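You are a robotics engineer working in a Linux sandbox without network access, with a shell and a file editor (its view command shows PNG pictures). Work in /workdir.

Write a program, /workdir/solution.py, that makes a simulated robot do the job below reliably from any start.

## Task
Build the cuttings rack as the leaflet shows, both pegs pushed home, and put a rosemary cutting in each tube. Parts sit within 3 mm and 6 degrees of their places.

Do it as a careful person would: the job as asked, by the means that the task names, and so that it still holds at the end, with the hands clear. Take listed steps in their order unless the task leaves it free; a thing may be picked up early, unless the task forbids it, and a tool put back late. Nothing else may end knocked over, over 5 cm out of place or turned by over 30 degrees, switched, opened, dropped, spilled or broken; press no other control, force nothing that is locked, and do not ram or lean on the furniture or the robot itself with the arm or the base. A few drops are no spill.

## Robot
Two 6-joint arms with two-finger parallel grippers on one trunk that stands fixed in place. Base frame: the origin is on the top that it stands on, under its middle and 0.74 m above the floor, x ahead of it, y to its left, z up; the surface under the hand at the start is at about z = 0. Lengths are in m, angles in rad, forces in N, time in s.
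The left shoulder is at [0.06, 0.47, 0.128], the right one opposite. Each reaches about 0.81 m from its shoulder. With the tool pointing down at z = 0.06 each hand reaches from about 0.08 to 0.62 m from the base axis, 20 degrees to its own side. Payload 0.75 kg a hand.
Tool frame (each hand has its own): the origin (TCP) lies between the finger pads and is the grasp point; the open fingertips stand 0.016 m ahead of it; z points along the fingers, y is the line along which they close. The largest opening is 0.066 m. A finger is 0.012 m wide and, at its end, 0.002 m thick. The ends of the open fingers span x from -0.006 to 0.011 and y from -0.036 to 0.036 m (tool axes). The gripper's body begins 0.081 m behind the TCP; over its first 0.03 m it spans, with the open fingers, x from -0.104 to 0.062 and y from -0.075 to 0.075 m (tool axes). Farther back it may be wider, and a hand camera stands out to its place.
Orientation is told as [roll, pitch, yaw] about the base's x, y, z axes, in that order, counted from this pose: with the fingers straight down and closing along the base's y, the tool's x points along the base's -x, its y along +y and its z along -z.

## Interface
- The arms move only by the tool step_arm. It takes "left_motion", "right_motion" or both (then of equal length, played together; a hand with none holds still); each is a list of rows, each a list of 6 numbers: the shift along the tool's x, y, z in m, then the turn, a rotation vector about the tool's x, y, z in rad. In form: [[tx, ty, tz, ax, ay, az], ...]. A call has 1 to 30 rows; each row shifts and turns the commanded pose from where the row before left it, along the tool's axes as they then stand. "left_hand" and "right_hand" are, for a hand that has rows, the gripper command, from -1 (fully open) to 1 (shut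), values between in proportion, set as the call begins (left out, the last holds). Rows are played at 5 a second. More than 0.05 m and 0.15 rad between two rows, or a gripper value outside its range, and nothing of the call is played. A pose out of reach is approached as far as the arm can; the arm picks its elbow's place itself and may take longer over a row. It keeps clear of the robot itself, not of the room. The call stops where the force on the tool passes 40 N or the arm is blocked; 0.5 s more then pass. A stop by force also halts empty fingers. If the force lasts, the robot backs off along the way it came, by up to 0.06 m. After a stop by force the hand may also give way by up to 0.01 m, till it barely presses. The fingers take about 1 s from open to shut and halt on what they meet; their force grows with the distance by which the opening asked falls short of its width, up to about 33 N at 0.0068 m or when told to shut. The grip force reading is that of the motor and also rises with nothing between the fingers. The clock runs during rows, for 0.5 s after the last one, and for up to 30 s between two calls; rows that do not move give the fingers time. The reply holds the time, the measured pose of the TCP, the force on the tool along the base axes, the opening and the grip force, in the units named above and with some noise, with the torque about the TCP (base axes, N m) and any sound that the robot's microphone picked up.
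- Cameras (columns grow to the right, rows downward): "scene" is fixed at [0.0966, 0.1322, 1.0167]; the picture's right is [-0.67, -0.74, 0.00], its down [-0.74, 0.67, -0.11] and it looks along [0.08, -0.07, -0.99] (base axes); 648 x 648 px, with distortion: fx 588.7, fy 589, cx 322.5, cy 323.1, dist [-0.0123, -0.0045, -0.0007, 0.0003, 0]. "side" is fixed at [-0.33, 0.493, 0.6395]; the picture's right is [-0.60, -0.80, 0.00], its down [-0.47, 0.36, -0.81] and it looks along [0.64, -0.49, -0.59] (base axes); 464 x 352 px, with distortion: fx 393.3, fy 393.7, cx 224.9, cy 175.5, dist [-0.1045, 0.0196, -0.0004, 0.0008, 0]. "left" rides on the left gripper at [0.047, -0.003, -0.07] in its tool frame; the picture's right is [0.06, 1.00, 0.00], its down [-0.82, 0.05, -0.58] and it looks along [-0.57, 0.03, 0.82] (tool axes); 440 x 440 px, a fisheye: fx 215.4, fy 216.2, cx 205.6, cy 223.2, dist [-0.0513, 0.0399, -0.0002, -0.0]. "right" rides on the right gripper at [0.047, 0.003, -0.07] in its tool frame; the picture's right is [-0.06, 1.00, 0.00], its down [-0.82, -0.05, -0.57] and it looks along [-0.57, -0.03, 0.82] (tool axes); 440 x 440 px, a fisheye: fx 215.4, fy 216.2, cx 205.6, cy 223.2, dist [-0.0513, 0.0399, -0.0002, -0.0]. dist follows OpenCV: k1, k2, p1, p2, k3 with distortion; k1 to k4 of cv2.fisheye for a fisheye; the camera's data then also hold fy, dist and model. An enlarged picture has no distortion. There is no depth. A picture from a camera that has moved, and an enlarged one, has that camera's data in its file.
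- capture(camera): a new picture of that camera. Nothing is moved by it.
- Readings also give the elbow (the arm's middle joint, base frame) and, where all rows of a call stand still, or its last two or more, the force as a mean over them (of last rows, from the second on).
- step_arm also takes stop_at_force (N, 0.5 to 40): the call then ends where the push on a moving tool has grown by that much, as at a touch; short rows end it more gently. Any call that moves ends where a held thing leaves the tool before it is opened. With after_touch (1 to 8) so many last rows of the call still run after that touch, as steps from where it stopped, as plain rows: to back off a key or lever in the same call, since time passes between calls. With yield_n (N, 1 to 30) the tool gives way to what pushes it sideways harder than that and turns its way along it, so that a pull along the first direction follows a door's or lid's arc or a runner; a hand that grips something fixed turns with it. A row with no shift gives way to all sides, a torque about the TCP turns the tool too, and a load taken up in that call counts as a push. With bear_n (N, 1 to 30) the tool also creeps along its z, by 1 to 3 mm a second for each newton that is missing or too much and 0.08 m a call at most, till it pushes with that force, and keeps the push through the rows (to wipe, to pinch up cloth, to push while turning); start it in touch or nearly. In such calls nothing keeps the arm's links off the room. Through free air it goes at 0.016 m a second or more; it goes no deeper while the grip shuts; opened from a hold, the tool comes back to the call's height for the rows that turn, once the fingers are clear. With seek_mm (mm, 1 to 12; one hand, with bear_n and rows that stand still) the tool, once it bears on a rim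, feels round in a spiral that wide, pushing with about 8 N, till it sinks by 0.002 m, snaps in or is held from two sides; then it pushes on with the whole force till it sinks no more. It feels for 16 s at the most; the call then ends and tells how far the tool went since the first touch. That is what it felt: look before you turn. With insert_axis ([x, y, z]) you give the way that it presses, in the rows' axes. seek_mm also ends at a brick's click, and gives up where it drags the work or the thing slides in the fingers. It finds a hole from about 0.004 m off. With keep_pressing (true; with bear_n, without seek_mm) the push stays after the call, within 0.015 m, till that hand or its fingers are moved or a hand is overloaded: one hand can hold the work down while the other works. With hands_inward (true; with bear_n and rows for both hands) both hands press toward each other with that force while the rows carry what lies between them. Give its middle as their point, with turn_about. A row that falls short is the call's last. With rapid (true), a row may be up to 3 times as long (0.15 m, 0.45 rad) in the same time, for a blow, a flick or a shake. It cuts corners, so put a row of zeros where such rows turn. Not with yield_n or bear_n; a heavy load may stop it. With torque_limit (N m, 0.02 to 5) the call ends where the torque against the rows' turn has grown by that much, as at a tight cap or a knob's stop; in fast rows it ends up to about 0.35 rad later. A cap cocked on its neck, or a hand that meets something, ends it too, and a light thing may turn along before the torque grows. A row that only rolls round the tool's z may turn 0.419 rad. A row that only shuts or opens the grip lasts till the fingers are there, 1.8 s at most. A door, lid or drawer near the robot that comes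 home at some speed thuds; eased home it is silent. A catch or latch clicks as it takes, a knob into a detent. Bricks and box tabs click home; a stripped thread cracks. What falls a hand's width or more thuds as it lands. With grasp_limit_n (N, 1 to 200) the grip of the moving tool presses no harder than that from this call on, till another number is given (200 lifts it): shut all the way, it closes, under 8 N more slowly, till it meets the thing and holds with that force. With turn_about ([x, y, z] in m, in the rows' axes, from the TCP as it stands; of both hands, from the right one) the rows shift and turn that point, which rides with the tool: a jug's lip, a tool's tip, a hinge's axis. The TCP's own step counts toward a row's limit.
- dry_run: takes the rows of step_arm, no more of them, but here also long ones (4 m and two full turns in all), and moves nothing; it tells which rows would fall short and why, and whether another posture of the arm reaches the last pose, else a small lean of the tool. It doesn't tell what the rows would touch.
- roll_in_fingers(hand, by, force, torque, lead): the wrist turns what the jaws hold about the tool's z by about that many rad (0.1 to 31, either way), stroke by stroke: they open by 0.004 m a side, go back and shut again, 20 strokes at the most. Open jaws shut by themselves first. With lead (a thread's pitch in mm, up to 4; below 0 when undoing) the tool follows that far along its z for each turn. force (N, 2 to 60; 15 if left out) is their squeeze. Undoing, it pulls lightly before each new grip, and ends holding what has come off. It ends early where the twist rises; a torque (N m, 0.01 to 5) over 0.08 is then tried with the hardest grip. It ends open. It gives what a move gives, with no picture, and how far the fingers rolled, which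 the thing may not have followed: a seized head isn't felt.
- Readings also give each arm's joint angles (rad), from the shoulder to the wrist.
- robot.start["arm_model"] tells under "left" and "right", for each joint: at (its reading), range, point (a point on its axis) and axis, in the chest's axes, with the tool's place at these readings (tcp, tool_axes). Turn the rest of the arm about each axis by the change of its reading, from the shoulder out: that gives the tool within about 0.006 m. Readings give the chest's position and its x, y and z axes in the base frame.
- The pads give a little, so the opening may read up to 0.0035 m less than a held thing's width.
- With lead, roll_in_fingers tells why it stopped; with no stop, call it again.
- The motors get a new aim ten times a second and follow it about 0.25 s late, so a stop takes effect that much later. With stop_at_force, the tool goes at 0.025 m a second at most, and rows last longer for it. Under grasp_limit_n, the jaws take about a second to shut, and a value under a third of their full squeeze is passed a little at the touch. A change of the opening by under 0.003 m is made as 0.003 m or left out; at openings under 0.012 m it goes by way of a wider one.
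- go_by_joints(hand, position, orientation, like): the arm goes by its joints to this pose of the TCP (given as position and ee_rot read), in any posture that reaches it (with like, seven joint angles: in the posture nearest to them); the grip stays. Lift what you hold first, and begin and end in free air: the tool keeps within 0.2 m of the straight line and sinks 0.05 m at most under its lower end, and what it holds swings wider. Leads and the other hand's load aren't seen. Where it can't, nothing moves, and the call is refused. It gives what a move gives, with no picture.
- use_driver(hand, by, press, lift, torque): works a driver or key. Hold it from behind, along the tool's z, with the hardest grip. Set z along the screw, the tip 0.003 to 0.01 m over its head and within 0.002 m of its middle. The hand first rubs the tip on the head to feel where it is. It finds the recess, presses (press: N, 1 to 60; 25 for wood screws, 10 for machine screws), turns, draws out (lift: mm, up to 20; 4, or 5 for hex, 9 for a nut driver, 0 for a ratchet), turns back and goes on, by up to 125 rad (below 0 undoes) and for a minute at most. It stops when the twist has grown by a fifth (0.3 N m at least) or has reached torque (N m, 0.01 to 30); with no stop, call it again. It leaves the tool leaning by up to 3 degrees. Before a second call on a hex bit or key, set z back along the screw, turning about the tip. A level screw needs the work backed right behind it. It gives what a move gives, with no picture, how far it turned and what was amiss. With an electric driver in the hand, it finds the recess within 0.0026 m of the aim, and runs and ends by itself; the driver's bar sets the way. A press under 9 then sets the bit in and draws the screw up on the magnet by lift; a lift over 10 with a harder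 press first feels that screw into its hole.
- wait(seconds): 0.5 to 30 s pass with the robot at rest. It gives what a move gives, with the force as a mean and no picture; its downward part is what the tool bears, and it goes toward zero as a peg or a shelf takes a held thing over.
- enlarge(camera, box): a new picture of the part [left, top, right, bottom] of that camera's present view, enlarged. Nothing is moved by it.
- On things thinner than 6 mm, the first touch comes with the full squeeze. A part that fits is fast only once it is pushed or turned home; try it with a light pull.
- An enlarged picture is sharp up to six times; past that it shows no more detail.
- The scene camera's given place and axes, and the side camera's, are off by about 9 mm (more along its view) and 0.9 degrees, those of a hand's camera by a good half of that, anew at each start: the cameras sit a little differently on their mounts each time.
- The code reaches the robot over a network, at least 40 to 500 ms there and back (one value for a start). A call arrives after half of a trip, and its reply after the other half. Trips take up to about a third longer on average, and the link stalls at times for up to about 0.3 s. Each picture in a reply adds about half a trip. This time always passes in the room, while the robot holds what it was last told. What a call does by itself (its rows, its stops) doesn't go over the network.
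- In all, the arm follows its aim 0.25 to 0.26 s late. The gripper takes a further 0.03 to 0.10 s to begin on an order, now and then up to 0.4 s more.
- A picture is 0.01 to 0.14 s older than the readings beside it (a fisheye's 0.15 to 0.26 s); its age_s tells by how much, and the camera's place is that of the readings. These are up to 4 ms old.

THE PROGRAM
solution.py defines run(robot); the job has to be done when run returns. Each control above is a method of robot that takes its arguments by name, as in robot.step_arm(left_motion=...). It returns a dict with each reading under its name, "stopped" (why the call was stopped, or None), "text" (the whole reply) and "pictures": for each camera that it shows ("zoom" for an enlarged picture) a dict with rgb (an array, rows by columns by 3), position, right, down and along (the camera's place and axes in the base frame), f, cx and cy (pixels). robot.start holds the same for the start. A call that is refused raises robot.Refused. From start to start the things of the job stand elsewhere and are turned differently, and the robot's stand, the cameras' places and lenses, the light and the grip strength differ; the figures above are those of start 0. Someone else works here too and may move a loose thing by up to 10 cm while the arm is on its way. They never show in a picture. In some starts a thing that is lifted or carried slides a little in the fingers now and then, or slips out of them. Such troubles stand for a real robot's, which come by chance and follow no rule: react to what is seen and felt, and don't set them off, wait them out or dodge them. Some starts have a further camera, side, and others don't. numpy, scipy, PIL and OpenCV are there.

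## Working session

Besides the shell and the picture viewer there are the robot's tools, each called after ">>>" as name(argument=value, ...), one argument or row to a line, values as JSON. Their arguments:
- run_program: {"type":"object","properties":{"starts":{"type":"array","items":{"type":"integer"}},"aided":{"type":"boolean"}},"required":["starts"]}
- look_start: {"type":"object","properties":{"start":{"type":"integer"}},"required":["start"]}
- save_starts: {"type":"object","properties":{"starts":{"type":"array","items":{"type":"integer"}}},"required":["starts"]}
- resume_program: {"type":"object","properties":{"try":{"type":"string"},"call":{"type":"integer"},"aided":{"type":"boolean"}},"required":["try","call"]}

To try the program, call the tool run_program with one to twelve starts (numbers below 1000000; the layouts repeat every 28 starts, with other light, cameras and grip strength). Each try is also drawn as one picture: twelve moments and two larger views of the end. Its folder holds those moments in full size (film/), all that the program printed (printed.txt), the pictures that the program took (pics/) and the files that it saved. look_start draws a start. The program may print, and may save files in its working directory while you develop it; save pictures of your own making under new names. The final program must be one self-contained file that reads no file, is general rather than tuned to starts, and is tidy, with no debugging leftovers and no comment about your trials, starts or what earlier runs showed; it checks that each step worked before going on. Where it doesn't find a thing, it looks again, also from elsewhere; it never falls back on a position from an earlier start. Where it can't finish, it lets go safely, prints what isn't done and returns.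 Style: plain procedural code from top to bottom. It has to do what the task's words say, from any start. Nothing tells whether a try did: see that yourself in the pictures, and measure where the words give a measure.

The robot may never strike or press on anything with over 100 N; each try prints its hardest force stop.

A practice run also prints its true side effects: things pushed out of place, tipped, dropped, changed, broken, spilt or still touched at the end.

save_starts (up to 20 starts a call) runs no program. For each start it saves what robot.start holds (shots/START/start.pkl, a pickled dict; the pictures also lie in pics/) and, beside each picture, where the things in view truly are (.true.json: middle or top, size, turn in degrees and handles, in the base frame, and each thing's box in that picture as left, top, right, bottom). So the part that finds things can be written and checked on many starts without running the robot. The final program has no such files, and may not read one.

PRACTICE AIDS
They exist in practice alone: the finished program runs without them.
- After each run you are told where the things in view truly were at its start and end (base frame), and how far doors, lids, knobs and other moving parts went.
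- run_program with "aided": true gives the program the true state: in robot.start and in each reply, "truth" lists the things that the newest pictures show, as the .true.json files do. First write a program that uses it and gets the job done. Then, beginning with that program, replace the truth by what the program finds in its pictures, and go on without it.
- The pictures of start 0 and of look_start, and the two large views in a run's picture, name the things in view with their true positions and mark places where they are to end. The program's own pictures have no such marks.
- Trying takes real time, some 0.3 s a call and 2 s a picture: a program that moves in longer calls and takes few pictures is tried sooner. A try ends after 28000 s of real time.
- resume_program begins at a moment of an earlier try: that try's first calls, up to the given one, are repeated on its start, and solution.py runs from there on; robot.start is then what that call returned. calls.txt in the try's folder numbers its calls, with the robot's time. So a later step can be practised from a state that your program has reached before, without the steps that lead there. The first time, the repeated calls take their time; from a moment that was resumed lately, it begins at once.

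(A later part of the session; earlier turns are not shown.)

View /workdir/v/a.png

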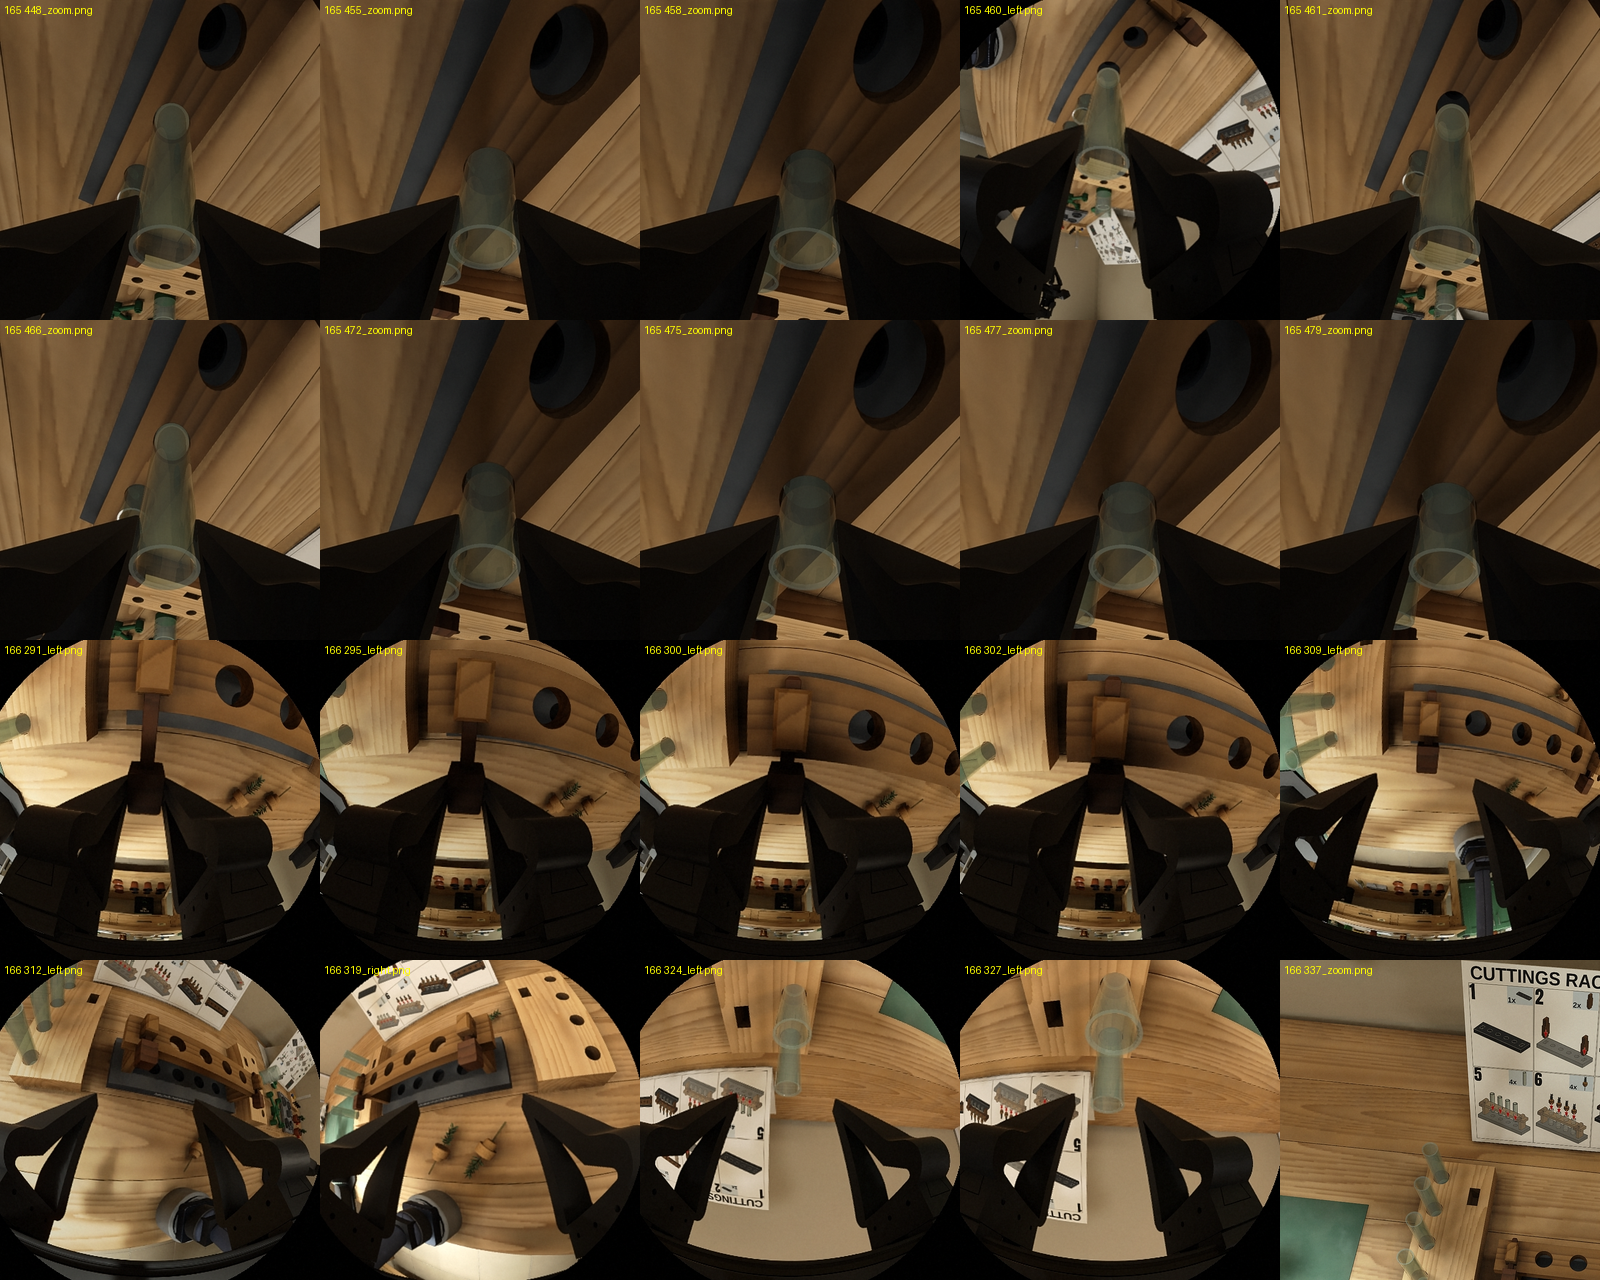

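```bash
cd /workdir; python - <<'EOF'
import glob
from PIL import Image, ImageDraw
num=lambda f:int(f.split('/')[-1].split('_')[0])
rows=[]
for s in (165,166):
    F=sorted(glob.glob(f'runs/042_start{s}/pics/*.png'),key=num)
    q=[i for i in range(10,len(F)-3) if all('zoom' in f for f in F[i:i+4]) and num(F[i+3])-num(F[i])==3]
    print(s,[num(F[i]) for i in q]); i=q[0]; rows.append(F[i-4:i+6])
W=Image.new('RGB',(5*320,4*320))
for r,row in enumerate(rows):
    for k,f in enumerate(row):
        im=Image.open(f).convert('RGB').resize((320,320),Image.LANCZOS); ImageDraw.Draw(im).text((4,4),f[14:17]+' '+f.split('/')[-1],fill=(255,255,0))
        W.paste(im,((k%5)*320,(2*r+k//5)*320))
W.save('v/a.png')
EOF
```

```text
165 [502]
166 [337]
```

View /workdir/v/a.png

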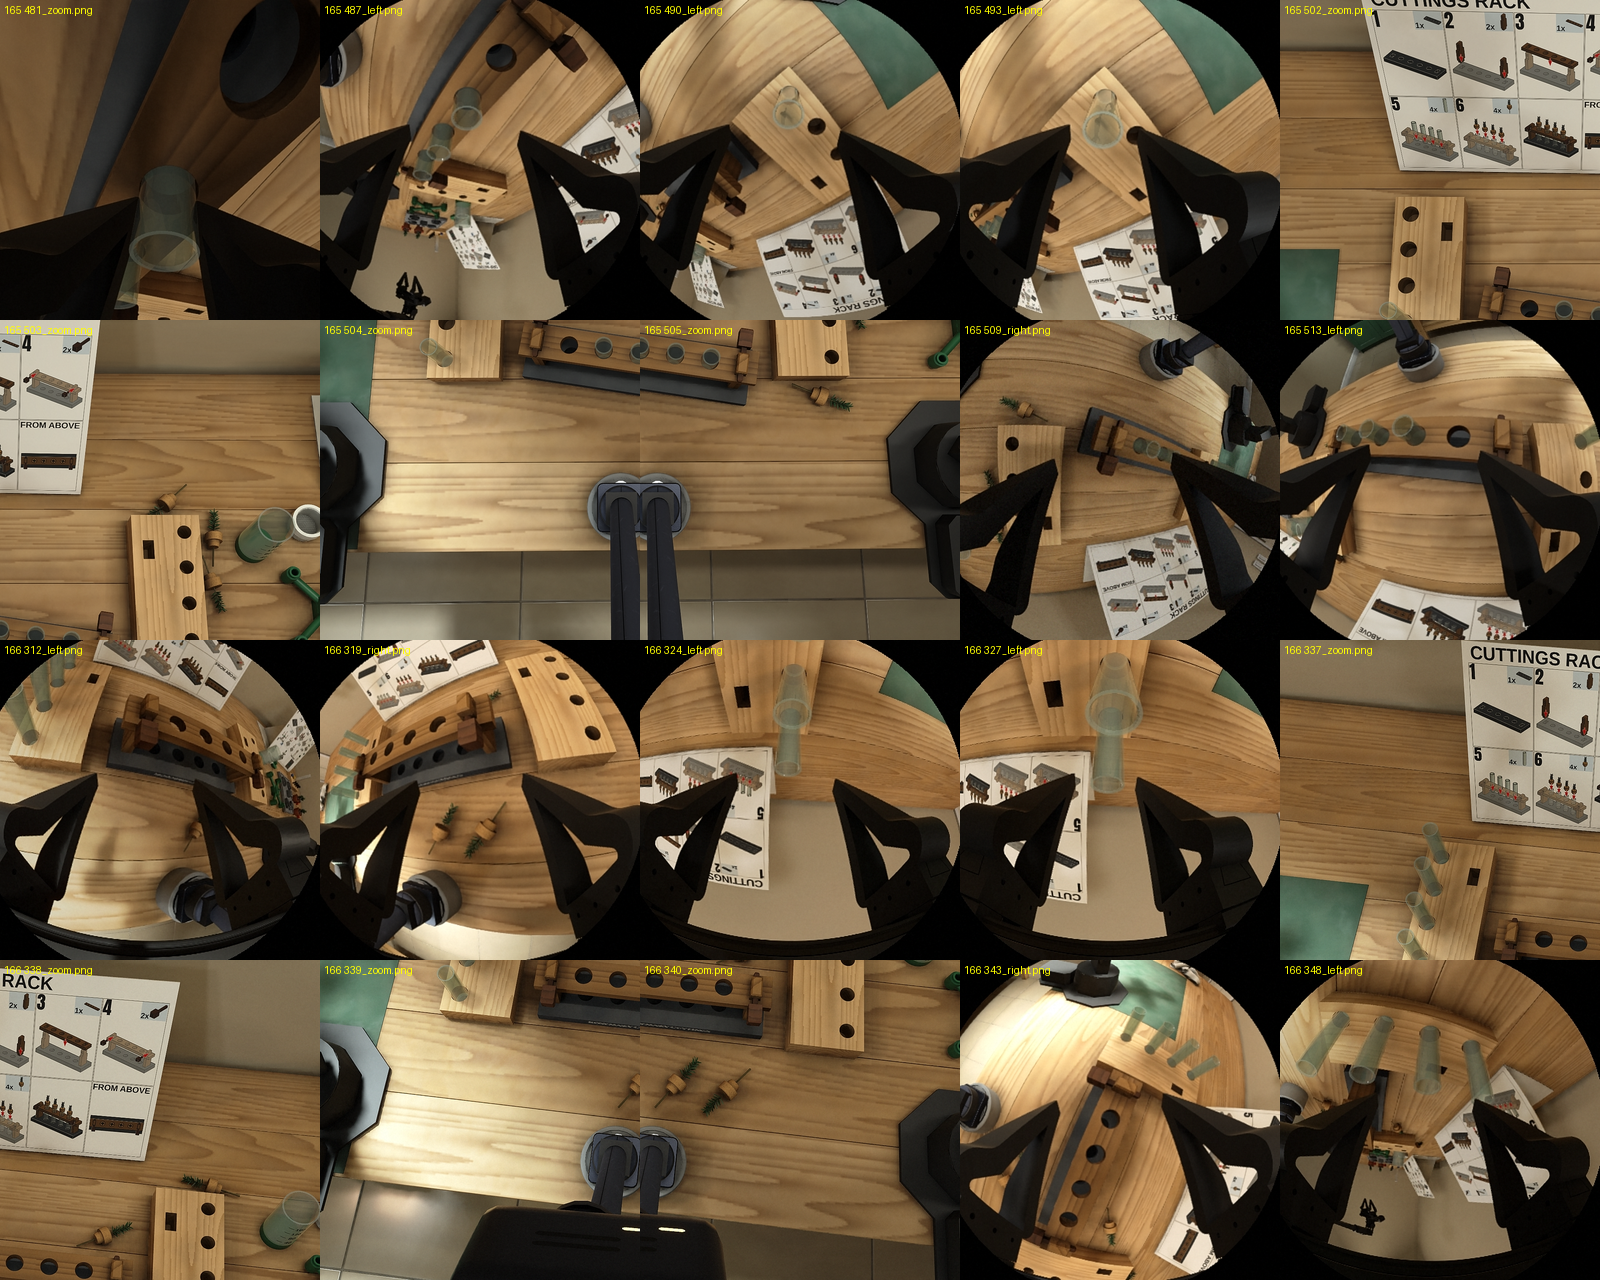

